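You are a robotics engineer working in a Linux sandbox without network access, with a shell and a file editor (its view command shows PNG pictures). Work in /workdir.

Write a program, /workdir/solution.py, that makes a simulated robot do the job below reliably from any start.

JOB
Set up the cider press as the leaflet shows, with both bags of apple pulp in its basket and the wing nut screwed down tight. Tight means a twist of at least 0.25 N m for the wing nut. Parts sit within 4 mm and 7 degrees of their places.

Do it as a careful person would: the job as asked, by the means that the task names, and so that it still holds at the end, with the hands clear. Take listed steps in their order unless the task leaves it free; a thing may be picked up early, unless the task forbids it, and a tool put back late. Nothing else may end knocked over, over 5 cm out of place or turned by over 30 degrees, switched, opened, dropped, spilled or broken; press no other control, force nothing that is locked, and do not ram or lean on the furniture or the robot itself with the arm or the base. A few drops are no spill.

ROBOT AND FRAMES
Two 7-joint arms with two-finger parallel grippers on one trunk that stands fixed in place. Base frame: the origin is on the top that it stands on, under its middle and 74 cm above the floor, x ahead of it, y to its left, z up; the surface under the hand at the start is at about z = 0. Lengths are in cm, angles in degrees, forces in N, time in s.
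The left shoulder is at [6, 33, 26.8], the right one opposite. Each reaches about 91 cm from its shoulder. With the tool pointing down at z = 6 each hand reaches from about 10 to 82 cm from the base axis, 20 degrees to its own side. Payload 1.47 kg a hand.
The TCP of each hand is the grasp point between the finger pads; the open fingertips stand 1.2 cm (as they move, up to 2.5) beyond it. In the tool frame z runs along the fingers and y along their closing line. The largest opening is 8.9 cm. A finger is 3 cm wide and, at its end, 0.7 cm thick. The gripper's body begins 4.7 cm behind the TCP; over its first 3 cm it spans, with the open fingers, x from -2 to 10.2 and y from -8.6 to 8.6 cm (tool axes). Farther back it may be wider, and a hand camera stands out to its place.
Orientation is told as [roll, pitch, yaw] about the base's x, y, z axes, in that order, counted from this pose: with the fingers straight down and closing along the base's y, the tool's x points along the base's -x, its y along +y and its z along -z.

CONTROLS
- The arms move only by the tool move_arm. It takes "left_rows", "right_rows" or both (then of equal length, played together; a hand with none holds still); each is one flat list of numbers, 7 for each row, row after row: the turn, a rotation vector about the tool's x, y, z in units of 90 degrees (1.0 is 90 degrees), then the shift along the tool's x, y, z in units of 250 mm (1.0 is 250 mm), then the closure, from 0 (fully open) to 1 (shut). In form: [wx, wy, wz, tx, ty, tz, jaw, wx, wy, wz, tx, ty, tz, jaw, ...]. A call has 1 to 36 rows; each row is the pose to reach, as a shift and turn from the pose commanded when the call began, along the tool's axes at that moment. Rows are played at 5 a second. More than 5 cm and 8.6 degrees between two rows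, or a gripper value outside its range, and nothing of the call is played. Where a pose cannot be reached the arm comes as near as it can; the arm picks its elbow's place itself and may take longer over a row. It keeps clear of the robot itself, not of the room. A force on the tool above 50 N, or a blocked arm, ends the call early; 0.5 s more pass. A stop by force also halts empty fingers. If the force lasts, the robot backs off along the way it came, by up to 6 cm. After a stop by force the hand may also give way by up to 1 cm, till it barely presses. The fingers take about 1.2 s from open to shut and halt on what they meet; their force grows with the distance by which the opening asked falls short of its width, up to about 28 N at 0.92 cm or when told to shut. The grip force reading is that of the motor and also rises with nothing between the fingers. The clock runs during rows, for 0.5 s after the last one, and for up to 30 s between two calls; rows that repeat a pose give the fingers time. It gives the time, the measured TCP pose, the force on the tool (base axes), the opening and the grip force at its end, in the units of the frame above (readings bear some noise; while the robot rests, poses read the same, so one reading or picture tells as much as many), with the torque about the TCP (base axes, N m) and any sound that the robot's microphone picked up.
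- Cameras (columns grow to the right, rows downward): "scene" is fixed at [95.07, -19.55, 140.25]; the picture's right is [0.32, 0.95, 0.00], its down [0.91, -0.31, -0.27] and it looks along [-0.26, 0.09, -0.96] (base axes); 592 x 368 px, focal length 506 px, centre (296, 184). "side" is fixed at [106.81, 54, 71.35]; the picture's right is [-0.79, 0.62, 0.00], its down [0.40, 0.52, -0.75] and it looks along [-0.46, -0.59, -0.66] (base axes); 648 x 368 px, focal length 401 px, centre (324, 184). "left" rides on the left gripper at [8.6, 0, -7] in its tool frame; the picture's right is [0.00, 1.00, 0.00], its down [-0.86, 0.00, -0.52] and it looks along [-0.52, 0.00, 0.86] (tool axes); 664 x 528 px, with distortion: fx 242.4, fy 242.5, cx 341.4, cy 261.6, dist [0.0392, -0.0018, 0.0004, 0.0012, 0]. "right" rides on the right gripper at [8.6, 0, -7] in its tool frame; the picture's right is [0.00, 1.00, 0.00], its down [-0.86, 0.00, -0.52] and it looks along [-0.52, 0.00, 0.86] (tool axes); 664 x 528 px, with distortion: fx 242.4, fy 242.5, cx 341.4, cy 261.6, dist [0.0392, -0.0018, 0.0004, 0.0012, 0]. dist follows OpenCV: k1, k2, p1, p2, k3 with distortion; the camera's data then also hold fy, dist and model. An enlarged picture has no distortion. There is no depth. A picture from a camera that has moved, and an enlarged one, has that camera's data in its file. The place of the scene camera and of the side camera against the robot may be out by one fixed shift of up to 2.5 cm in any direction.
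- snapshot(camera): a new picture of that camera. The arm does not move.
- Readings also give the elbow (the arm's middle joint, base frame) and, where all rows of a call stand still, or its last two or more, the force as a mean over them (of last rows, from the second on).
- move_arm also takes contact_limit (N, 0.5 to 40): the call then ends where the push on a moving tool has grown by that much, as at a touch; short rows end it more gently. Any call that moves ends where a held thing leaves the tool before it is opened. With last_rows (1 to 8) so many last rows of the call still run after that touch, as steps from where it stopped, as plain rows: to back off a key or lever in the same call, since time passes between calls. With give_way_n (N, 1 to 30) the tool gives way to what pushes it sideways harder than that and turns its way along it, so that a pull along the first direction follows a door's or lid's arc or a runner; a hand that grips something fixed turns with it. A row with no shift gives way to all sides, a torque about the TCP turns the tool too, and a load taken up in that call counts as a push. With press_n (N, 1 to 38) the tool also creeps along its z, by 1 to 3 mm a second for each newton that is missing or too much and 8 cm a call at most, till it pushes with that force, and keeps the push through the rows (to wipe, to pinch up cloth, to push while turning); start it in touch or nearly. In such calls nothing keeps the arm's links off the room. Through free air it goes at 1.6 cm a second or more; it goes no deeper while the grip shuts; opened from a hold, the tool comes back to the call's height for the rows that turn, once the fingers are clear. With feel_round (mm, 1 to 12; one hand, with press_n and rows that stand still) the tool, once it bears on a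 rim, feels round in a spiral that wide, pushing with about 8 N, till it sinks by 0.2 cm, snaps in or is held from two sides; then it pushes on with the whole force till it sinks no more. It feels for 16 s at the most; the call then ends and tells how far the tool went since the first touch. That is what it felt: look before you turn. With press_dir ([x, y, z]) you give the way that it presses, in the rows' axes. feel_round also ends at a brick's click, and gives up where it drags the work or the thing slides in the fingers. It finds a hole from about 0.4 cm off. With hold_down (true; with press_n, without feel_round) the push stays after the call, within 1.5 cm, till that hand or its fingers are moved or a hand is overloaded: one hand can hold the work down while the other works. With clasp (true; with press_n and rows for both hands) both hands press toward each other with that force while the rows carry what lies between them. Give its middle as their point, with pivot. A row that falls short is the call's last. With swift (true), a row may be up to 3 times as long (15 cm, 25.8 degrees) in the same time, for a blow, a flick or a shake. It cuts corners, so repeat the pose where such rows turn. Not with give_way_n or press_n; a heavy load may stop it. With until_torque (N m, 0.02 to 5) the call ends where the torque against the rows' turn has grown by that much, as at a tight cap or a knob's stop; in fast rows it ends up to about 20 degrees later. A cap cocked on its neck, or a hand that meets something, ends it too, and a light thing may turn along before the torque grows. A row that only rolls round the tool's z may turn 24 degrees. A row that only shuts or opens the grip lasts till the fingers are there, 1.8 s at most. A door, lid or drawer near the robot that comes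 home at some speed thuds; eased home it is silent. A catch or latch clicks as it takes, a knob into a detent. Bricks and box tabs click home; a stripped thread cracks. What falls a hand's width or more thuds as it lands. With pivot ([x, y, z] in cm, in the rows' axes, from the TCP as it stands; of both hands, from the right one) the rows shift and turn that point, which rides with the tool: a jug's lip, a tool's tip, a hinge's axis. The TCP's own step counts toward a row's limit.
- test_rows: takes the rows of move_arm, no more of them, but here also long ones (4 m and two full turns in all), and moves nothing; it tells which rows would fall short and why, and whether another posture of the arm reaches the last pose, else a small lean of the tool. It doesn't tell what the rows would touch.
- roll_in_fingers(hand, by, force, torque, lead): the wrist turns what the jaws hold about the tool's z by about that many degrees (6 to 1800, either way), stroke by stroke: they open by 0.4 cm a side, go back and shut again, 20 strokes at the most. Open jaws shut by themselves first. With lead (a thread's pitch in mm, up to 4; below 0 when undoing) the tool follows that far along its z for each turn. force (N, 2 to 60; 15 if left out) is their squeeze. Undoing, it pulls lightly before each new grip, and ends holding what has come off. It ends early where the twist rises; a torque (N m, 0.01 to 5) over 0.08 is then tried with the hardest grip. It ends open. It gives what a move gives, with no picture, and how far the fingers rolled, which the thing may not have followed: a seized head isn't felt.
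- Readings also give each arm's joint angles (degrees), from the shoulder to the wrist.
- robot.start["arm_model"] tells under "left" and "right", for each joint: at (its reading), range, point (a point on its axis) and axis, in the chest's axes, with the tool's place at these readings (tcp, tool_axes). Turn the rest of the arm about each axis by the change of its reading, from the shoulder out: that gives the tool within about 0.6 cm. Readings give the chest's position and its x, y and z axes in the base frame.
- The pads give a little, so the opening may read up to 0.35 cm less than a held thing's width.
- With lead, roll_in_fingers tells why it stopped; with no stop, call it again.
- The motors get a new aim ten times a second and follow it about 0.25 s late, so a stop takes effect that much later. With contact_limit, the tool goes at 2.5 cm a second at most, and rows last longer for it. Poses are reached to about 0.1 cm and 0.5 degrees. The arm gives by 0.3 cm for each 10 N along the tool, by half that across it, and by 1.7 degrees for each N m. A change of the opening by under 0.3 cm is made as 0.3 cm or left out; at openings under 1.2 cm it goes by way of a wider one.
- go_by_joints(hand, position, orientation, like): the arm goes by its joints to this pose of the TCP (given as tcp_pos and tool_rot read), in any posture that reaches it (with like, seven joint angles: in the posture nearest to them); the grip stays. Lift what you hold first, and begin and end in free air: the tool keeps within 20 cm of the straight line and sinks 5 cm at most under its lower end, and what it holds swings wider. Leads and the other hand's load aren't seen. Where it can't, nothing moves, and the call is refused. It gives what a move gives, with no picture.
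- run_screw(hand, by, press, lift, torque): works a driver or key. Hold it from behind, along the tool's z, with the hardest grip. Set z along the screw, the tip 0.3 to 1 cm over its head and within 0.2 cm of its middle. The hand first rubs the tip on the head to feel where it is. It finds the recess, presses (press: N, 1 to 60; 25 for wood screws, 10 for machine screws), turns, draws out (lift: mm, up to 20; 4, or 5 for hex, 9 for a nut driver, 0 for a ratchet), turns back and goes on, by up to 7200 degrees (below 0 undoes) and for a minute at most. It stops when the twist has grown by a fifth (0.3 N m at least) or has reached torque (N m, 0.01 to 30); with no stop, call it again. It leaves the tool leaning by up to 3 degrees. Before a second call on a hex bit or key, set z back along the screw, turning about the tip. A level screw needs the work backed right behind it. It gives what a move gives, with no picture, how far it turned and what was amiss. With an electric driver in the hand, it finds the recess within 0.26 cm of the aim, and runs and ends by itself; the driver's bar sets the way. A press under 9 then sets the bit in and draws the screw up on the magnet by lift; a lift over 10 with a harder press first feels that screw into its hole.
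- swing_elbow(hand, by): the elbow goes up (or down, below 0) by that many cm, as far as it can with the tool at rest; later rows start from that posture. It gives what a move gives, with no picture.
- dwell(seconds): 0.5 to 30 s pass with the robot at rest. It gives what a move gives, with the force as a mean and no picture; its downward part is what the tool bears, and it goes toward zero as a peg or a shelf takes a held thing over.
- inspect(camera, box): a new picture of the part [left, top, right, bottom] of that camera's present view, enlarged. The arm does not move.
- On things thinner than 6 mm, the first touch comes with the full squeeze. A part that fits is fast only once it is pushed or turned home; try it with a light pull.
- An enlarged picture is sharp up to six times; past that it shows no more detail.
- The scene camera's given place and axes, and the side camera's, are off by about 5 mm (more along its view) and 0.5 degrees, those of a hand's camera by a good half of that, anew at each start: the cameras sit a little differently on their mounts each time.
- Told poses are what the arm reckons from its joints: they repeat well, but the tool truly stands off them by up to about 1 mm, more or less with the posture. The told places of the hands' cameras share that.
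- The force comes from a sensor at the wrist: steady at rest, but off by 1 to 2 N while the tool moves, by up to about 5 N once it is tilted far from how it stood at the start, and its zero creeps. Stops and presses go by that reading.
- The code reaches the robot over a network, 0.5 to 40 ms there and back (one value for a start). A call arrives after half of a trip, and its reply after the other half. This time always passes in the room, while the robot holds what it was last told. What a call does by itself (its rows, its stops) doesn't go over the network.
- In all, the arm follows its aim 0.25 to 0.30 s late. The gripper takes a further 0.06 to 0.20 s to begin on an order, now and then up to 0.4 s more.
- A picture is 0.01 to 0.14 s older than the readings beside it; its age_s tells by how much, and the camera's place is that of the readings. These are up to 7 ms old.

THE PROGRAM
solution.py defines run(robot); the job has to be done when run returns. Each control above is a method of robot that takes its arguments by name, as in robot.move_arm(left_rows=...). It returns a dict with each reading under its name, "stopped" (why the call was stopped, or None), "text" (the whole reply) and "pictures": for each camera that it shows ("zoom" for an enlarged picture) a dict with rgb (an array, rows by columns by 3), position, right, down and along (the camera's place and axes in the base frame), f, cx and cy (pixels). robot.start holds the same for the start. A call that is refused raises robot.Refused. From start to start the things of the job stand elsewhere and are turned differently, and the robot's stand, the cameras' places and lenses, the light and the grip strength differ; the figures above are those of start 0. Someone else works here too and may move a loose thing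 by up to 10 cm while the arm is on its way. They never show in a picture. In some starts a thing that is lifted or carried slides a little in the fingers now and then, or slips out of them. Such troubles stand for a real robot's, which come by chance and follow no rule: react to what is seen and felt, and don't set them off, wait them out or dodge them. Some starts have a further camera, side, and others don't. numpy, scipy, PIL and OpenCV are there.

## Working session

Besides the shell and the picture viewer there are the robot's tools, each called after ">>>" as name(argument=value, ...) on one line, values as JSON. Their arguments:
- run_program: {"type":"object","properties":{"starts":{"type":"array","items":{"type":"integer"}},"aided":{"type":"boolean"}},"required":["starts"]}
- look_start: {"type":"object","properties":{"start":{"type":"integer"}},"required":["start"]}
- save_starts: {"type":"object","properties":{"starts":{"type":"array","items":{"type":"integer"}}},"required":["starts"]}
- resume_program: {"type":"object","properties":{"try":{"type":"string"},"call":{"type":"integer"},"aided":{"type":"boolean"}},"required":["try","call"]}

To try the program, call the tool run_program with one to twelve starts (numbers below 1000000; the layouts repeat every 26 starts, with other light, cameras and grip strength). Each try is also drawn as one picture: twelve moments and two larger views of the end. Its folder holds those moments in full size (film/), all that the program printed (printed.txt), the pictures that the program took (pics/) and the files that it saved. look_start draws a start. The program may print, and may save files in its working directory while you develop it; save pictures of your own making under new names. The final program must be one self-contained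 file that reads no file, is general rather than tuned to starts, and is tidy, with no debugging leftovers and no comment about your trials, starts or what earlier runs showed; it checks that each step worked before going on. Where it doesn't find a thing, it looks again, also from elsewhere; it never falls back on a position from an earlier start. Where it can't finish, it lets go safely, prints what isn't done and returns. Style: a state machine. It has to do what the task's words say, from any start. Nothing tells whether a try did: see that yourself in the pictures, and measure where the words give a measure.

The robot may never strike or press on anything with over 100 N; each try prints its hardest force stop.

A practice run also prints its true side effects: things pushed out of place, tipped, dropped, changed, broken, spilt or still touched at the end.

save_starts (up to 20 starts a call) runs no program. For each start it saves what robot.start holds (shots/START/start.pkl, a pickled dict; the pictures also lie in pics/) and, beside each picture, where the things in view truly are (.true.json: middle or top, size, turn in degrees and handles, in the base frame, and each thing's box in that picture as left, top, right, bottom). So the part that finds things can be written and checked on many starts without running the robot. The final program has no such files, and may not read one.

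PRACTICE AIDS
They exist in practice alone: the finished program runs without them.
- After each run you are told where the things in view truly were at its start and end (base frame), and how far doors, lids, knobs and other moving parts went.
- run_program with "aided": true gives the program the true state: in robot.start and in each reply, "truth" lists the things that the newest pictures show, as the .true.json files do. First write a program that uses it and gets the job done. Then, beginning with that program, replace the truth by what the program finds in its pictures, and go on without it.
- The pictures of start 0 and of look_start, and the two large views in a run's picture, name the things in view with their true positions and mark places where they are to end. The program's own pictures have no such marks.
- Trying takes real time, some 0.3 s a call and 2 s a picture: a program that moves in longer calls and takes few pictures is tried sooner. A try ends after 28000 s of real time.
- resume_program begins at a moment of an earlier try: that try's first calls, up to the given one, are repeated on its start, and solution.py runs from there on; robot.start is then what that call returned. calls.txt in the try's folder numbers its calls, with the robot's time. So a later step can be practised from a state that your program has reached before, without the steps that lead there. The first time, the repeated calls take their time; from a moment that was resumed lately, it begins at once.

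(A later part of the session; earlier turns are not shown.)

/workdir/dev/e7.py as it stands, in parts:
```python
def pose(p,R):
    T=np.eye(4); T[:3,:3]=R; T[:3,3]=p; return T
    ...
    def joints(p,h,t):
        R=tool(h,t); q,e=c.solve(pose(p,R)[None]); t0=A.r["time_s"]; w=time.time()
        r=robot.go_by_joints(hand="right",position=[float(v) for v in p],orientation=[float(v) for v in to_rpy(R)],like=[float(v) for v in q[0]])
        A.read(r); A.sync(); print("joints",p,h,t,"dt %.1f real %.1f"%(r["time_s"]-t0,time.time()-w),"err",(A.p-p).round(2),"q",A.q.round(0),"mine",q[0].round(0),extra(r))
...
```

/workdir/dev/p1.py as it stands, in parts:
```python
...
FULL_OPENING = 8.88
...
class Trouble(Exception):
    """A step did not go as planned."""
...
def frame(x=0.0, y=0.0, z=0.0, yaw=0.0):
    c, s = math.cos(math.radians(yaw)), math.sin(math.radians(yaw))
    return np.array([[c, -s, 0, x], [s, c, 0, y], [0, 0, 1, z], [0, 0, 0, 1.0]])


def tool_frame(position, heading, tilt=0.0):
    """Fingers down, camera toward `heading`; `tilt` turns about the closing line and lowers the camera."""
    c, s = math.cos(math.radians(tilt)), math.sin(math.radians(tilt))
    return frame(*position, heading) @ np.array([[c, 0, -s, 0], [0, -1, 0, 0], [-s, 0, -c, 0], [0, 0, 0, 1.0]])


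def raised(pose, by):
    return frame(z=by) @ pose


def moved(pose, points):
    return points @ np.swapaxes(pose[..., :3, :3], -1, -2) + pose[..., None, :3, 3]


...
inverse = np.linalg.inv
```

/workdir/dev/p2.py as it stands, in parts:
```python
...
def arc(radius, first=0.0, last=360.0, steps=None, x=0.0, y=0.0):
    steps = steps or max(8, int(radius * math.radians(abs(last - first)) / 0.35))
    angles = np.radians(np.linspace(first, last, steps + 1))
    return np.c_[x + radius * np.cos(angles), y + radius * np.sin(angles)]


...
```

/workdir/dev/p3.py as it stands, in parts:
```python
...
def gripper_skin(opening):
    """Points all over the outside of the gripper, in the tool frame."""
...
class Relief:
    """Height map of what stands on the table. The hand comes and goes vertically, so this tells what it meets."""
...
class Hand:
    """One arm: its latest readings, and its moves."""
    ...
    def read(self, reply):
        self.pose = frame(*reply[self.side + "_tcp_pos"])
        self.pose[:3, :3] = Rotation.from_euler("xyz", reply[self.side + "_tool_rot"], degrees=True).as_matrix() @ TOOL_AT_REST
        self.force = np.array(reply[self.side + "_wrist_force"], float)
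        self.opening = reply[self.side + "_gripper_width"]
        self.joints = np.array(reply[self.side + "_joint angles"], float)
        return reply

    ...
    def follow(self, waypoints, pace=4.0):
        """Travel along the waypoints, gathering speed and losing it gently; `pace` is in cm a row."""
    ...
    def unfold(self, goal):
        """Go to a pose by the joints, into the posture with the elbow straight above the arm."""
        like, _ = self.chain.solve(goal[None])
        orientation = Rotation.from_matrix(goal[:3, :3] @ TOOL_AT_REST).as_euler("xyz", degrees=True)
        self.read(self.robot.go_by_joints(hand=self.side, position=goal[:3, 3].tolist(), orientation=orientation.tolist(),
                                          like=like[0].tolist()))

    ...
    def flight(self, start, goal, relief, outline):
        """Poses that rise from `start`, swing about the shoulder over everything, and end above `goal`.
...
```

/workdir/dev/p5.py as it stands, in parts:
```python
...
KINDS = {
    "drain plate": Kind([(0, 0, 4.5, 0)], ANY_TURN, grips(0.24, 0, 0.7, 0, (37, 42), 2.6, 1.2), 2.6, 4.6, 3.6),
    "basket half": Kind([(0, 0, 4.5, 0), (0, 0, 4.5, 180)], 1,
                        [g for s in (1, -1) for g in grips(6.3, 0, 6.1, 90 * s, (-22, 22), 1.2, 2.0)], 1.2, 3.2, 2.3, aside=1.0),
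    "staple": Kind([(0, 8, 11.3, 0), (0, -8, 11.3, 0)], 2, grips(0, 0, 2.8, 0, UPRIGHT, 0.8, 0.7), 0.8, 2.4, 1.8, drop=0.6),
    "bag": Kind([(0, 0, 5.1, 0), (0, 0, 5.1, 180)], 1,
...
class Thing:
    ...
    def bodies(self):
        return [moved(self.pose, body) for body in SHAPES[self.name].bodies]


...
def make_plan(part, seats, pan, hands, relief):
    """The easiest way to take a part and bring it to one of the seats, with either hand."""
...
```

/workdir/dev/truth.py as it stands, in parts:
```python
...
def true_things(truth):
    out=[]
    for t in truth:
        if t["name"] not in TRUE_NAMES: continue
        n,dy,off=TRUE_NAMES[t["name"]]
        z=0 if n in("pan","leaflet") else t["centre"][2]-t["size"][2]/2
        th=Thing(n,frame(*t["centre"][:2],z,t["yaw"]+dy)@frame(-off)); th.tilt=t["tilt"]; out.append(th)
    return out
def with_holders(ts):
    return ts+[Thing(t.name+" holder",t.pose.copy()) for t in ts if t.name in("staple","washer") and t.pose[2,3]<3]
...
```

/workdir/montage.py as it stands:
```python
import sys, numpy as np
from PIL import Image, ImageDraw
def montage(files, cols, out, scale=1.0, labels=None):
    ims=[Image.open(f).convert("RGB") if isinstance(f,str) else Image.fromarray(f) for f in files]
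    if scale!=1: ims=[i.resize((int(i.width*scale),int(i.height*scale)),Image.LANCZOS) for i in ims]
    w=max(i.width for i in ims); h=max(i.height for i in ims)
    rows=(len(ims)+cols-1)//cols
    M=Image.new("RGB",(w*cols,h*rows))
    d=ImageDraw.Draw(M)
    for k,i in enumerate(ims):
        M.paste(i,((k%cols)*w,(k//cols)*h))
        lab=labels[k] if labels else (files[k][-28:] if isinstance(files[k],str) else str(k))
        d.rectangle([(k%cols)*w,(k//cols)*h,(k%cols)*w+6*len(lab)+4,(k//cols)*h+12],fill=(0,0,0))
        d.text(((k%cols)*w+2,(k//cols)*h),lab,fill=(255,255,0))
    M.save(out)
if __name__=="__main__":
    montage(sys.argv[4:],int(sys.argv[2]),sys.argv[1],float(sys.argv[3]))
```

```bash
cd /workdir
cat dev/sheet.py dev/viz.py; python3 - <<'E'
import pickle
for f in ("runs/011_start10/views.pkl","runs/021_start10/views.pkl","runs/022_start10/views.pkl"):
    L=pickle.load(open(f,'rb')); print(f,[(l['tag'],l['cam']['rgb'].shape[:2]) for l in L][:12],len(L))
print({k:v for k,v in L[1]['cam'].items() if k!='rgb'})
E
python3 montage.py v/a.png 3 1 shots/0/pics/000_scene.png shots/2/pics/000_scene.png shots/3/pics/000_scene.png shots/4/pics/000_scene.png shots/6/pics/000_scene.png shots/7/pics/000_scene.png shots/8/pics/000_scene.png shots/9/pics/000_scene.png shots/11/pics/000_scene.png
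```

```text
import pickle,sys,cv2
sys.path.insert(0,"/workdir")
from montage import montage
log=pickle.load(open(sys.argv[1],"rb")); log=[l for l in log if any(k in l["tag"] for k in sys.argv[2].split(","))]
cols=int(sys.argv[3]) if len(sys.argv)>3 else 4
W=1800//cols; H=int(W*.795)
def fit(im):
    w=int(im.shape[1]*H/im.shape[0]); im=cv2.resize(im,(w,H),interpolation=cv2.INTER_AREA); a=max(0,(w-W)//2); return im[:,a:a+W]
montage([fit(l["cam"]["rgb"]) for l in log],cols,"/workdir/v/a.png",1,[l["tag"] for l in log])
import sys; sys.path.insert(0,"/workdir"); sys.path.insert(0,"/workdir/dev")
from lib0 import *
from montage import montage
def rectify(cam,o,ex,ey,xr,yr,s,grid=1.0):
    xs=np.arange(xr[0],xr[1],1/s); ys=np.arange(yr[0],yr[1],1/s)
    X,Y=np.meshgrid(xs,ys); P=np.array(o)+X[...,None]*np.array(ex)+Y[...,None]*np.array(ey)
    uv=project(cam,P.reshape(-1,3)).reshape(*X.shape,2).astype(np.float32)-0.5
    im=cv2.remap(cam["rgb"],uv[...,0],uv[...,1],cv2.INTER_CUBIC)
    if grid:
        ov=im.copy()
        for g in np.arange(math.ceil(xr[0]/grid)*grid,xr[1],grid):
            u=int(round((g-xr[0])*s)); cv2.line(ov,(u,0),(u,im.shape[0]),(255,0,255) if abs(g)<1e-6 else (0,255,0),1)
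        for g in np.arange(math.ceil(yr[0]/grid)*grid,yr[1],grid):
            u=int(round((g-yr[0])*s)); cv2.line(ov,(0,u),(im.shape[1],u),(255,0,255) if abs(g)<1e-6 else (0,255,0),1)
        im=cv2.addWeighted(im,0.65,ov,0.35,0)
        for g in np.arange(math.ceil(xr[0]/grid)*grid,xr[1],grid):
            cv2.putText(im,"%g"%g,(int((g-xr[0])*s)+1,im.shape[0]-3),0,0.35,(255,255,0),1)
        for g in np.arange(math.ceil(yr[0]/grid)*grid,yr[1],grid):
            cv2.putText(im,"%g"%g,(1,int((g-yr[0])*s)-1),0,0.35,(255,255,0),1)
    return im
runs/011_start10/views.pkl [('survey', (368, 592)), ('drain plate pre', (528, 664)), ('drain plate lifted', (528, 664)), ('drain plate over', (528, 664)), ('drain plate down', (528, 664)), ('drain plate done', (528, 664)), ('drain plate done', (368, 648)), ('basket half pre', (528, 664)), ('basket half lifted', (528, 664)), ('basket half over', (528, 664)), ('basket half down', (528, 664)), ('basket half done', (528, 664))] 58
runs/021_start10/views.pkl [('survey', (368, 592)), ('half-moon plate pre', (528, 664)), ('half-moon plate lifted', (528, 664)), ('half-moon plate over', (528, 664)), ('half-moon plate down', (528, 664)), ('half-moon plate done', (528, 664)), ('half-moon plate done', (368, 648)), ('half-moon plate pre', (528, 664))] 8
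runs/022_start10/views.pkl [('survey', (368, 592)), ('half-moon plate pre', (528, 664)), ('half-moon plate lifted', (528, 664)), ('half-moon plate over', (528, 664)), ('half-moon plate down', (528, 664)), ('half-moon plate done', (528, 664)), ('half-moon plate done', (368, 648)), ('block pre', (528, 664)), ('block lifted', (528, 664)), ('block over', (528, 664)), ('block down', (528, 664)), ('block done', (528, 664))] 39
{'position': array([52.88, 40.62, 21.38]), 'right': array([ 1.e+00, -4.e-03,  4.e-04]), 'down': array([-0.004 , -0.9883,  0.1525]), 'along': array([-3.000e-04, -1.525e-01, -9.883e-01]), 'f': 242.4, 'cx': 341.4, 'cy': 261.6, 'fy': 242.5, 'dist': array([ 0.0392, -0.0018,  0.0004,  0.0012,  0.    ]), 'model': 'radial', 'age_s': 0.03}
```

View /workdir/v/a.png

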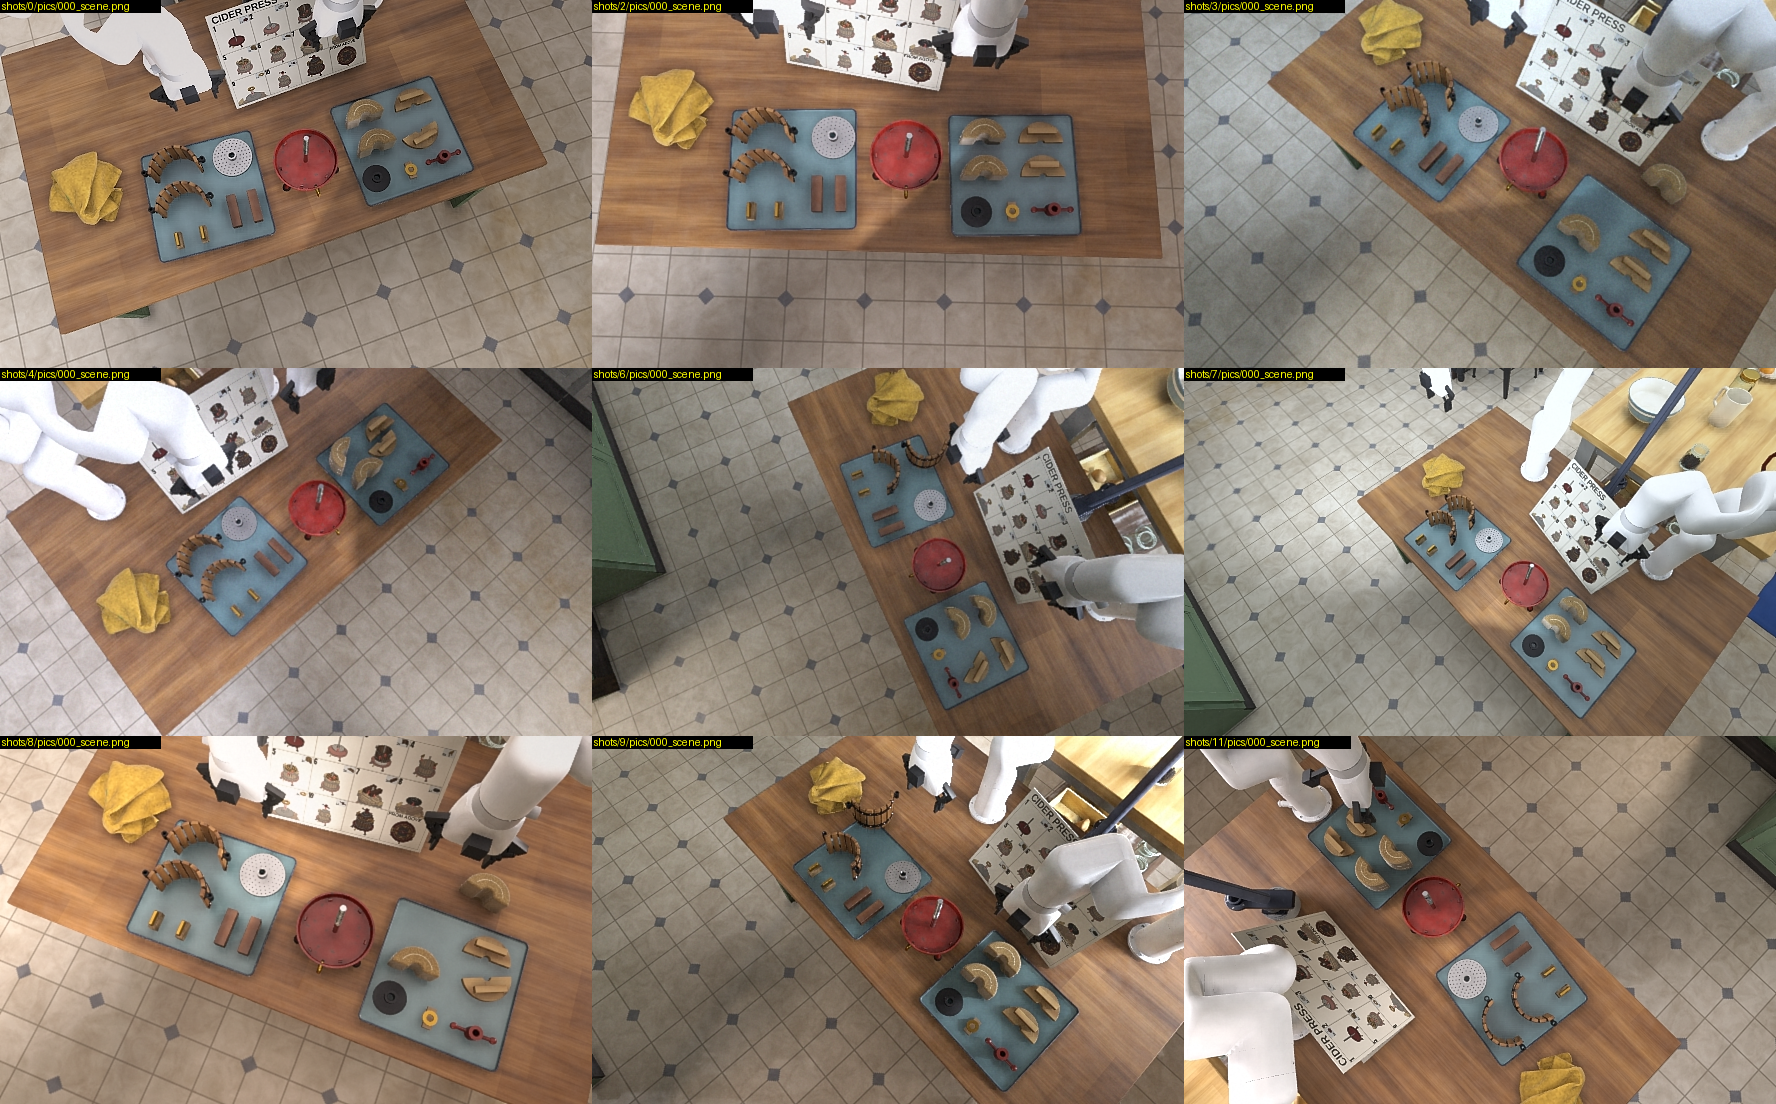

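```bash
cd /workdir && python3 - <<'E'
import pickle,sys
sys.path.insert(0,'.')
from montage import montage
L=[]
for f in ("011","022"): L+=pickle.load(open(f"runs/{f}_start10/views.pkl",'rb'))
seen=set(); out=[]
for l in L:
    if l['tag'].endswith('pre') and l['tag'] not in seen: seen.add(l['tag']); out.append(l)
montage([l['cam']['rgb'] for l in out],3,'v/a.png',0.9,[l['tag'] for l in out])
E
```

```text
(no output)
```

View /workdir/v/a.png

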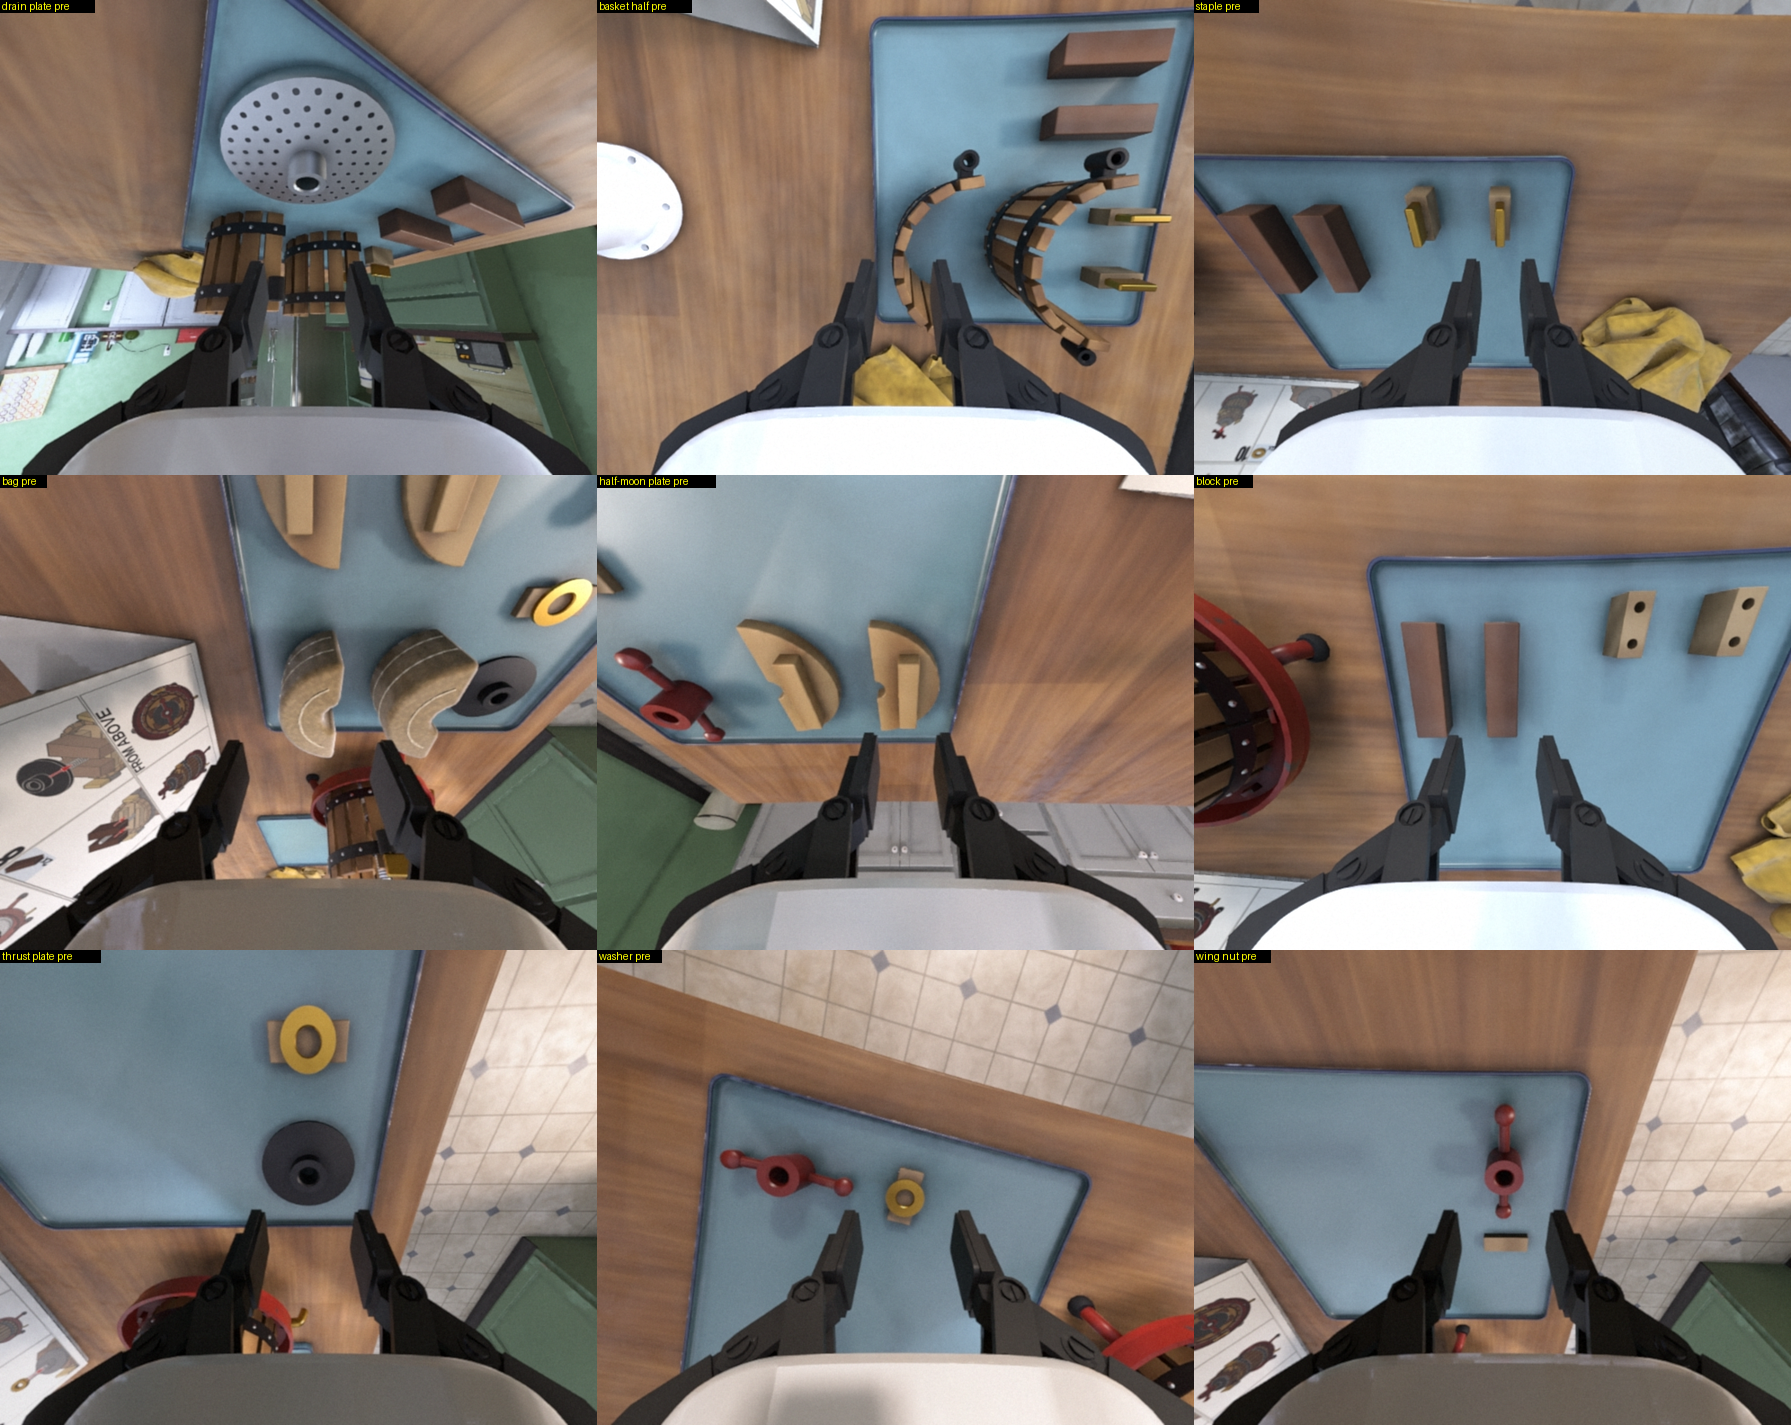

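```bash
cd /workdir && python3 - <<'E'
import pickle,sys
sys.path.insert(0,'.')
from montage import montage
L=[]
for f in ("011","022"): L+=pickle.load(open(f"runs/{f}_start10/views.pkl",'rb'))
seen=set(); out=[]
for l in L:
    if l['tag'].endswith('over') and l['tag'] not in seen: seen.add(l['tag']); out.append(l)
montage([l['cam']['rgb'] for l in out],3,'v/a.png',0.9,[l['tag'] for l in out])
E
```

```text
(no output)
```

View /workdir/v/a.png

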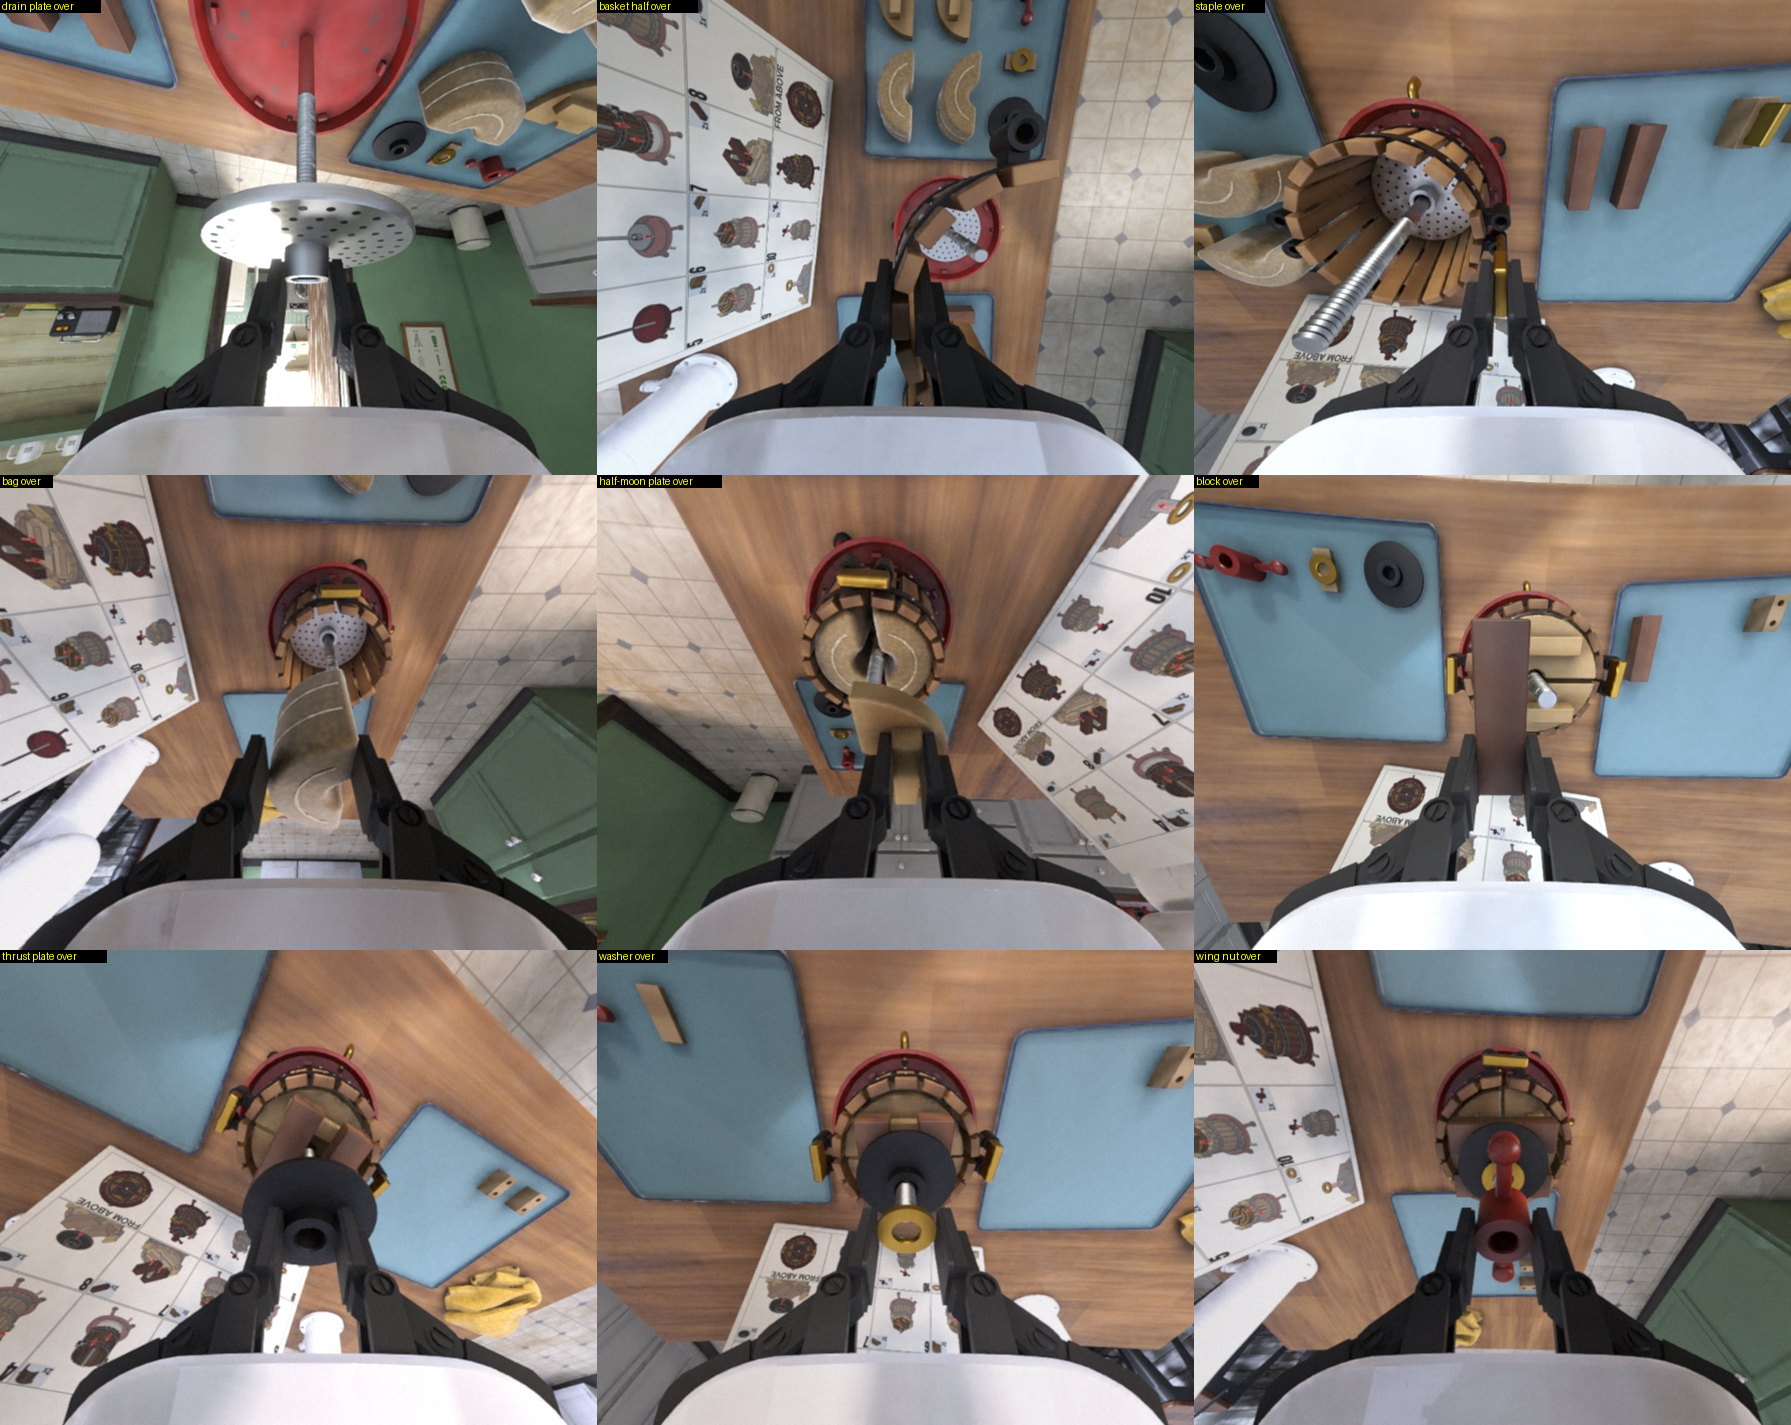

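```bash
cd /workdir && python3 - <<'E'
import pickle,sys
sys.path.insert(0,'.')
from montage import montage
L=pickle.load(open("dev/views10.pkl",'rb'))
print(len(L),[type(x) for x in L[0]])
for i,l in enumerate(L):
    c=[x for x in l if isinstance(x,dict) and 'rgb' in x][0]
    print(i,l[0] if isinstance(l[0],str) else '',c['rgb'].shape,round(c['f']),c['cx'],c['cy'],c['position'],c['along'],'dist' in c)
E
cat dev/lib0.py | head -60
```

```text
38 [<class 'str'>, <class 'str'>, <class 'dict'>, <class 'list'>]
0 full (528, 664, 3) 242 341.4 261.6 [ 43.42 -35.08  32.96] [ 0.5148  0.0027 -0.8573] True
1 basket half (524, 664, 3) 680 344.5 720.8 [ 43.42 -35.08  32.96] [ 0.515   0.0026 -0.8572] False
2 basket half (524, 664, 3) 835 326.9 489.7 [ 43.42 -35.08  32.96] [ 0.5152  0.0025 -0.8571] False
3 drain plate (524, 664, 3) 1094 -320.8 1051.2 [ 43.42 -35.08  32.96] [ 0.5152  0.0024 -0.857 ] False
4 lock staple (524, 664, 3) 2887 580.6 233.2 [ 43.42 -35.07  32.95] [ 0.5153  0.0024 -0.857 ] False
5 press block (524, 664, 3) 1594 -288.8 475.0 [ 43.41 -35.07  32.95] [ 0.5153  0.0023 -0.857 ] False
6 full (528, 664, 3) 242 341.4 261.6 [ 59.34 -32.99  22.91] [ 5.143e-01  1.000e-04 -8.576e-01] True
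7 basket half (524, 664, 3) 343 387.6 363.7 [ 59.34 -32.99  22.92] [ 5.144e-01  1.000e-04 -8.575e-01] False
8 lock staple (524, 664, 3) 1553 747.0 933.0 [ 59.34 -32.99  22.92] [ 5.146e-01  1.000e-04 -8.574e-01] False
9 press block (524, 664, 3) 847 -222.4 889.5 [ 59.34 -32.99  22.92] [ 5.146e-01  1.000e-04 -8.574e-01] False
10 full (528, 664, 3) 242 341.4 261.6 [ 53.7  -14.46  26.92] [ 0.2595 -0.4498 -0.8546] True
11 basket half (524, 664, 3) 808 699.4 178.3 [ 53.69 -14.46  26.92] [ 0.2594 -0.4497 -0.8547] False
12 lock staple (524, 664, 3) 2778 713.5 -438.3 [ 53.69 -14.46  26.92] [ 0.2594 -0.4496 -0.8547] False
13 full (528, 664, 3) 242 341.4 261.6 [47.24 28.06 26.96] [ 0.5165  0.0016 -0.8564] True
14 apple pulp bag (524, 664, 3) 781 588.7 827.7 [47.24 28.06 26.97] [ 0.5167  0.0016 -0.8562] False
15 apple pulp bag (524, 664, 3) 965 582.9 510.0 [47.24 28.06 26.98] [ 0.517   0.0015 -0.8561] False
16 half-moon plate (524, 664, 3) 862 -93.4 913.5 [47.24 28.06 26.98] [ 0.517   0.0014 -0.856 ] False
17 half-moon plate (524, 664, 3) 1019 -73.8 592.0 [47.24 28.05 26.98] [ 0.5171  0.0014 -0.8559] False
18 thrust plate (524, 664, 3) 1720 751.0 160.0 [47.24 28.05 26.98] [ 0.5171  0.0013 -0.8559] False
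19 brass washer (524, 664, 3) 2543 215.6 110.8 [47.24 28.05 26.98] [ 0.5171  0.0013 -0.8559] False
20 wing nut (524, 664, 3) 1431 -201.4 174.3 [47.24 28.05 26.98] [ 0.5171  0.0013 -0.856 ] False
21 full (528, 664, 3) 242 341.4 261.6 [63.36 29.15 21.02] [ 0.5155  0.0013 -0.8569] True
import math, time, pickle
import numpy as np, cv2
from scipy.spatial.transform import Rotation as Rot
R0 = np.diag([-1.0, 1.0, -1.0])
def rpy(r,p,y): return Rot.from_euler("xyz",[r,p,y],degrees=True).as_matrix()@R0
def down(y): return rpy(0,0,y)
def to_rpy(R): return Rot.from_matrix(R@R0).as_euler("xyz",degrees=True)
class Arm:
    def __init__(s, robot, name):
        s.robot, s.name = robot, name
        s.read(robot.start); s.sync(); s.jaw = max(0,1-s.width/8.88) if s.width<8.7 else 0
    def read(s, r):
        n=s.name; s.r=r
        s.p=np.array(r[n+"_tcp_pos"],float); s.R=rpy(*r[n+"_tool_rot"])
        s.F=np.array(r[n+"_wrist_force"]); s.T=np.array(r[n+"_wrist_torque"]); s.width=r[n+"_gripper_width"]; s.q=np.array(r[n+"_joint angles"])
    def sync(s): s.cp, s.cR = s.p.copy(), s.R.copy()
    def rows(s, poses):
        out=[]
        for p,R,j in poses:
            out+=list(Rot.from_matrix(s.cR.T@R).as_rotvec()/(math.pi/2))+list(s.cR.T@(p-s.cp)/25)+[j]
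        return [float(v) for v in out]
    def play(s, poses, **kw):
        r=s.robot.move_arm(**{s.name+"_rows":s.rows(poses)},**kw)
        s.read(r); s.jaw=poses[-1][2]
        if r["stopped"] or kw.get("press_n") or kw.get("give_way_n"): s.sync()
        else: s.cp,s.cR=poses[-1][0].copy(),poses[-1][1].copy()
        return r
    def go(s,p=None,R=None,jaw=None,step=4.0,turn=8.0,hold=0,**kw):
        p=s.cp if p is None else np.array(p,float); R=s.cR if R is None else R; jaw=s.jaw if jaw is None else jaw
        p0,Ra=s.cp.copy(),s.cR.copy()
        rv=Rot.from_matrix(Ra.T@R).as_rotvec()
        n=max(1,int(math.ceil(max(np.linalg.norm(p-p0)/step,math.degrees(np.linalg.norm(rv))/turn))))
        poses=[(p0+(p-p0)*k/n,Ra@Rot.from_rotvec(rv*k/n).as_matrix(),jaw) for k in range(1,n+1)]
        poses+=[poses[-1]]*hold
        for i in range(0,len(poses),36):
            r=s.play(poses[i:i+36],**kw)
            if r["stopped"]: break
        return r
    def show(s,tag=""):
        print(tag,s.name,"p",s.p.round(2),"rot",to_rpy(s.R).round(1),"F",s.F,"T",s.T,"w",s.width,"q",s.q.round(0),"stop",s.r["stopped"])
def project(cam,P):
    P=np.atleast_2d(P)-cam["position"]
    x,y,z=P@cam["right"],P@cam["down"],P@cam["along"]
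    x=x/z;y=y/z
    if "dist" in cam:
        k1,k2,p1,p2,k3=cam["dist"]; r2=x*x+y*y; g=1+k1*r2+k2*r2*r2+k3*r2**3
        x,y=x*g+2*p1*x*y+p2*(r2+2*x*x),y*g+p1*(r2+2*y*y)+2*p2*x*y
    return np.c_[cam["f"]*x+cam["cx"],cam.get("fy",cam["f"])*y+cam["cy"]]
def zoom_on(robot,name,cam,P,rad):
    uv=project(cam,np.array(P,float))[0]; d=np.dot(np.array(P)-cam["position"],cam["along"]); r=rad*cam["f"]/d
    H,W=cam["rgb"].shape[:2]
    box=[max(0,uv[0]-r),max(0,uv[1]-r*H/W),min(W,uv[0]+r),min(H,uv[1]+r*H/W)]
    if box[2]-box[0]<8 or box[3]-box[1]<8: return None
    return robot.inspect(camera=name,box=[int(round(b)) for b in box])["pictures"]["zoom"]
def things(r,name): return [t for t in r["truth"] if t["name"]==name]
def tool(h,tilt): return down(h-180)@Rot.from_euler("y",-tilt,degrees=True).as_matrix()
def tip(w): return -3.0+math.sqrt(30.25-(w/2-0.89)**2)
def jaw(w): return min(1,max(0,1-w/8.88))
def dirv(a): return np.array([math.cos(math.radians(a)),math.sin(math.radians(a)),0.0])
def grip_tcp(xy,low,h,tilt,w,depth,px=0.0):Traceback (most recent call last):
  File "<stdin>", line 7, in <module>
IndexError: list index out of range
```

```bash
cd /workdir && cat > dev/x7.py <<'E'
import pickle
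LOG=[]
def run(robot):
    hands=[Hand(robot,"left"),Hand(robot,"right")]
    def campose(c):
        T=np.eye(4); T[:3]=np.c_[c["right"],c["down"],c["along"],c["position"]]; return T
    MOUNT={h.side:inverse(h.pose)@campose(robot.start["pictures"][h.side]) for h in hands}
    def keep(tag,r,h=None):
        p=dict(r["pictures"]["zoom"]); p["rgb"]=cv2.imencode(".png",p["rgb"])[1]
        LOG.append(dict(tag=tag,cam=p,truth=r["truth"],side=h and h.side,tool=None if h is None else h.pose.copy(),opening=None if h is None else h.opening)); return r
    def look(h,pts,tag,pad=2.5):
        c=robot.start["pictures"][h.side]; P=moved(inverse(h.pose@MOUNT[h.side]),np.concatenate([pts+d for d in np.r_[np.eye(3),-np.eye(3)]*pad]))
        xy=P[:,:2]/P[:,2:]; uv=xy*(1+c["dist"][0]*(xy**2).sum(1,keepdims=True))*c["f"]+[c["cx"],c["cy"]]
        H,W=c["rgb"].shape[:2]; lo,hi=uv.min(0),uv.max(0); mid=(lo+hi)/2; half=max((hi-lo)/[W,H])/2*np.array([W,H])
        box=np.clip(np.r_[mid-half,mid+half],0,[W,H,W,H]).round().astype(int).tolist()
        return keep(tag,robot.inspect(camera=h.side,box=box),h)
    def parkpose(h):
        s=1 if h.side=="left" else -1
        return tool_frame([*h.chain.shoulder[:2]+arc(34,8*s,8*s,1)[0],50],8*s)
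    def fly(h,goal,relief,outline,pace=4.5):
        if abs(h.joints[2])>25: h.read(robot.swing_elbow(hand=h.side,by=15))
        way=h.flight(h.pose,goal,relief,outline)
        if way is None: raise Trouble("no way")
        h.follow(way+[goal],pace)
    try:
        for h in hands:
            h.closure=0; h.follow([raised(h.pose,max(0,38-h.pose[2,3]))]); h.unfold(parkpose(h))
        H,W=robot.start["pictures"]["scene"]["rgb"].shape[:2]; seen={}
        for i in range(3):
            for j in range(3):
                r=keep("mosaic",robot.inspect(camera="scene",box=[max(0,W*i//3-2),max(0,H*j//3-2),min(W,W*(i+1)//3+2),min(H,H*(j+1)//3+2)]))
                seen.update({(t["name"],tuple(t["centre"])):t for t in r["truth"]})
        seen.update({(t["name"],tuple(t["centre"])):t for t in robot.start["truth"] if t["name"]=="press leaflet" and not any(k[0]==t["name"] for k in seen)})
        ts=with_holders(true_things(seen.values())); pan=[t for t in ts if t.name=="pan"][0]
        print(len(ts),"things", [t.name for t in ts].count("leaflet"))
        full=Relief([b for t in ts for b in t.bodies()]); plans=[]
        for part in ts:
            if part.name in KINDS:
                try: plans.append((part,make_plan(part,KINDS[part.name].seats,pan,hands,Relief([b for t in ts if t is not part for b in t.bodies()]))))
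                except Trouble as e: print(e)
        for h in hands:
            out=pan.pose[:3,3]-h.chain.shoulder; b=math.degrees(math.atan2(out[1],out[0]))
            for dh,tilt,side,z in ((-110,0,0,31),(0,0,10,33),(0,-20,0,30),(0,15,0,36),(0,0,-10,33),(110,0,0,31)):
                g=tool_frame([0,0,0],b+dh,tilt); cam=(g@MOUNT[h.side])[:3,3]
                want=(frame(*pan.pose[:2,3],z+7,b+dh)@frame(5+0.35*tilt,side))[:3,3]
                g[:3,3]=want-cam
                try: fly(h,g,full,gripper_skin(8.8))
                except Trouble as e: print("pan view",dh,tilt,e); continue
                look(h,np.concatenate(pan.bodies()),"pan",1.5)
            for part,plan in sorted([p for p in plans if p[1].hand is h],key=lambda p:abs(p[0].pose[1,3])):
                kind=KINDS[part.name]; h.closure=1-kind.spread/FULL_OPENING
                try: fly(h,raised(part.pose@plan.grip,7),full,gripper_skin(kind.spread))
                except Trouble as e: print(part.name,e); continue
                look(h,np.concatenate(part.bodies()),part.name+" pre")
            h.closure=0; fly(h,parkpose(h),full,gripper_skin(8.8))
    finally:
        st={k:v for k,v in robot.start.items()}
        pickle.dump(dict(start=st,views=LOG),open("views.pkl","wb"))
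E
cat dev/p1.py dev/p2.py dev/p3.py dev/p5.py dev/truth.py dev/x7.py > solution.py
```

```text
(no output)
```

>>> run_program(starts=[26,29], aided=true)

```text
start 26: the program ran to its end; ended at 110 s after 69 calls; force stops 0; side effects: none; picture: runs/026_start26/film.png
truly, at the start (base frame, cm): press pan middle [53.6, -3.4, 11.1], turned 91.0 degrees; drain plate middle [43.9, -22.6, 1.6], turned 85.0 degrees; basket half middle [41.7, -38.2, 5.4], turned 85.0 degrees; lock staple middle [62.5, -43.7, 2.7], turned 85.0 degrees; apple pulp bag middle [44.6, 17.0, 3.9], turned 90.0 degrees; half-moon plate middle [44.1, 33.0, 1.8], turned 90.0 degrees; press block middle [59.7, -26.9, 1.7], turned 85.0 degrees; basket half middle [52.2, -39.0, 5.4], turned 85.0 degrees; lock staple middle [63.1, -36.7, 2.7], turned 85.0 degrees; apple pulp bag middle [54.1, 17.0, 3.9], turned 90.0 degrees; half-moon plate middle [57.2, 31.8, 1.8], turned -79.0 degrees; press block middle [60.1, -20.9, 1.7], turned 85.0 degrees; thrust plate middle [63.8, 14.4, 1.4], turned 8.0 degrees; brass washer middle [64.8, 24.5, 1.4], turned 90.0 degrees; wing nut middle [64.5, 34.5, 2.0], turned 90.0 degrees; press leaflet middle [19.5, 3.8, 13.3], turned 92.0 degrees
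truly, at the end (base frame, cm): press pan middle [53.6, -3.4, 11.1], turned 91.0 degrees; drain plate middle [43.9, -22.6, 1.6], turned 85.0 degrees; basket half middle [41.7, -38.2, 5.4], turned 85.0 degrees; lock staple middle [62.5, -43.7, 2.7], turned 85.0 degrees; apple pulp bag middle [44.6, 17.0, 3.9], turned 90.0 degrees; half-moon plate middle [44.1, 33.0, 1.8], turned 90.0 degrees; press block middle [59.7, -26.9, 1.7], turned 85.0 degrees; basket half middle [52.2, -39.0, 5.4], turned 85.0 degrees; lock staple middle [63.1, -36.7, 2.7], turned 85.0 degrees; apple pulp bag middle [54.1, 17.0, 3.9], turned 90.0 degrees; half-moon plate middle [57.2, 31.8, 1.8], turned -79.0 degrees; press block middle [60.1, -20.9, 1.7], turned 85.0 degrees; thrust plate middle [63.8, 14.4, 1.4], turned 8.0 degrees; brass washer middle [64.8, 24.5, 1.4], turned 90.0 degrees; wing nut middle [64.5, 34.5, 2.0], turned 90.0 degrees
19 things 1
   plan drain plate right cost 2.6 take h 100 t 37 put h 106 (0, 0, 4.5, 0)
   plan basket half right cost 6.9 take h -95 t -22 put h -89 (0, 0, 4.5, 180)
   plan staple right cost 3.3 take h -5 t -0 put h 1 (0, 8, 11.3, 0)
   plan bag left cost 3.9 take h 90 t 10 put h 91 (0, 0, 5.1, 180)
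   plan half-moon plate left cost 4.0 take h 90 t 15 put h 91 (0, 0, 12.1, 180)
   plan block right cost 5.8 take h -5 t -0 put h 1 (0, 2.4, 14.9, 0)
   plan basket half right cost 7.3 take h -95 t -22 put h -89 (0, 0, 4.5, 180)
   plan staple right cost 3.3 take h -5 t -0 put h 1 (0, 8, 11.3, 0)
   plan bag left cost 4.2 take h 90 t 10 put h 91 (0, 0, 5.1, 180)
   plan half-moon plate left cost 4.6 take h -79 t -22 put h -89 (0, 0, 12.1, 0)
   plan block right cost 5.9 take h -5 t -0 put h 1 (0, 2.4, 14.9, 0)
   plan thrust plate left cost 3.5 take h 8 t -0 put h 1 (0, 0, 17.5, 0)
   plan washer left cost 5.6 take h 15 t -10 put h 16 (0, 0, 19.5, 0)
   plan wing nut left cost 3.7 take h 90 t -0 put h 31 (0, 0, 19.9, 0)
pan view 0 15 no way
pan view 0 15 no way

start 29: the program ran to its end; ended at 115 s after 70 calls; force stops 0; side effects: none; picture: runs/026_start29/film.png
truly, at the start (base frame, cm): press pan middle [47.5, -3.8, 11.1], turned 87.0 degrees; drain plate middle [46.5, -23.2, 1.6], turned 91.0 degrees; basket half middle [45.7, -38.9, 5.4], turned 91.0 degrees; lock staple middle [67.0, -42.4, 2.7], turned 91.0 degrees; apple pulp bag middle [28.7, 26.6, 3.5], turned 82.0 degrees; half-moon plate middle [44.1, 33.0, 1.8], turned 90.0 degrees; press block middle [62.6, -26.0, 1.7], turned 91.0 degrees; basket half middle [56.2, -38.8, 5.4], turned 91.0 degrees; lock staple middle [66.9, -35.4, 2.7], turned 91.0 degrees; apple pulp bag middle [54.1, 17.0, 3.9], turned 90.0 degrees; half-moon plate middle [53.1, 33.0, 1.8], turned 90.0 degrees; press block middle [62.5, -20.0, 1.7], turned 91.0 degrees; thrust plate middle [64.8, 15.5, 1.4], turned 90.0 degrees; brass washer middle [64.8, 24.5, 1.4], turned 90.0 degrees; wing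 nut middle [64.5, 34.5, 2.0], turned 90.0 degrees; press leaflet middle [19.2, -2.4, 13.3], turned 92.0 degrees
truly, at the end (base frame, cm): press pan middle [47.5, -3.8, 11.1], turned 87.0 degrees; drain plate middle [46.5, -23.2, 1.6], turned 91.0 degrees; basket half middle [45.7, -38.9, 5.4], turned 91.0 degrees; lock staple middle [67.0, -42.4, 2.7], turned 91.0 degrees; apple pulp bag middle [28.7, 26.6, 3.5], turned 82.0 degrees; half-moon plate middle [44.1, 33.0, 1.8], turned 90.0 degrees; press block middle [62.6, -26.0, 1.7], turned 91.0 degrees; basket half middle [56.2, -38.8, 5.4], turned 91.0 degrees; lock staple middle [66.9, -35.4, 2.7], turned 91.0 degrees; apple pulp bag middle [54.1, 17.0, 3.9], turned 90.0 degrees; half-moon plate middle [53.1, 33.0, 1.8], turned 90.0 degrees; press block middle [62.5, -20.0, 1.7], turned 91.0 degrees; thrust plate middle [64.8, 15.5, 1.4], turned 90.0 degrees; brass washer middle [64.8, 24.5, 1.4], turned 90.0 degrees; wing nut middle [64.5, 34.5, 2.0], turned 90.0 degrees
19 things 1
   plan drain plate right cost 2.8 take h 151 t 37 put h 177 (0, 0, 4.5, 0)
   plan basket half right cost 7.0 take h -89 t -22 put h -93 (0, 0, 4.5, 180)
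   plan staple right cost 3.5 take h 1 t -0 put h -3 (0, 8, 11.3, 0)
   plan bag left cost 5.0 take h 82 t 10 put h 87 (0, 0, 5.1, 180)
   plan half-moon plate left cost 4.0 take h -90 t 15 put h -93 (0, 0, 12.1, 180)
   plan block right cost 5.9 take h 1 t -0 put h -3 (0, 2.4, 14.9, 0)
   plan basket half right cost 7.4 take h -89 t -22 put h -93 (0, 0, 4.5, 180)
   plan staple right cost 3.5 take h 1 t -0 put h -3 (0, 8, 11.3, 0)
   plan bag left cost 4.3 take h 90 t 10 put h 87 (0, 0, 5.1, 180)
   plan half-moon plate left cost 4.4 take h 90 t 15 put h 87 (0, 0, 12.1, 180)
   plan block right cost 5.7 take h 1 t -12 put h -3 (0, 2.4, 14.9, 0)
   plan thrust plate left cost 4.1 take h 135 t -0 put h 27 (0, 0, 17.5, 0)
   plan washer left cost 5.2 take h 15 t -0 put h 27 (0, 0, 19.5, 0)
   plan wing nut left cost 3.7 take h 90 t -0 put h 27 (0, 0, 19.9, 0)
pan view 0 15 no way
```

```bash
ls /workdir/runs | tail -3
```

```text
025_start10
026_start26
026_start29
```

```bash
cd /workdir && cat dev/p1.py dev/p2.py dev/p3.py dev/p5.py dev/truth.py dev/x7.py | grep -v 'print("   plan"' > solution.py
```

```text
(no output)
```

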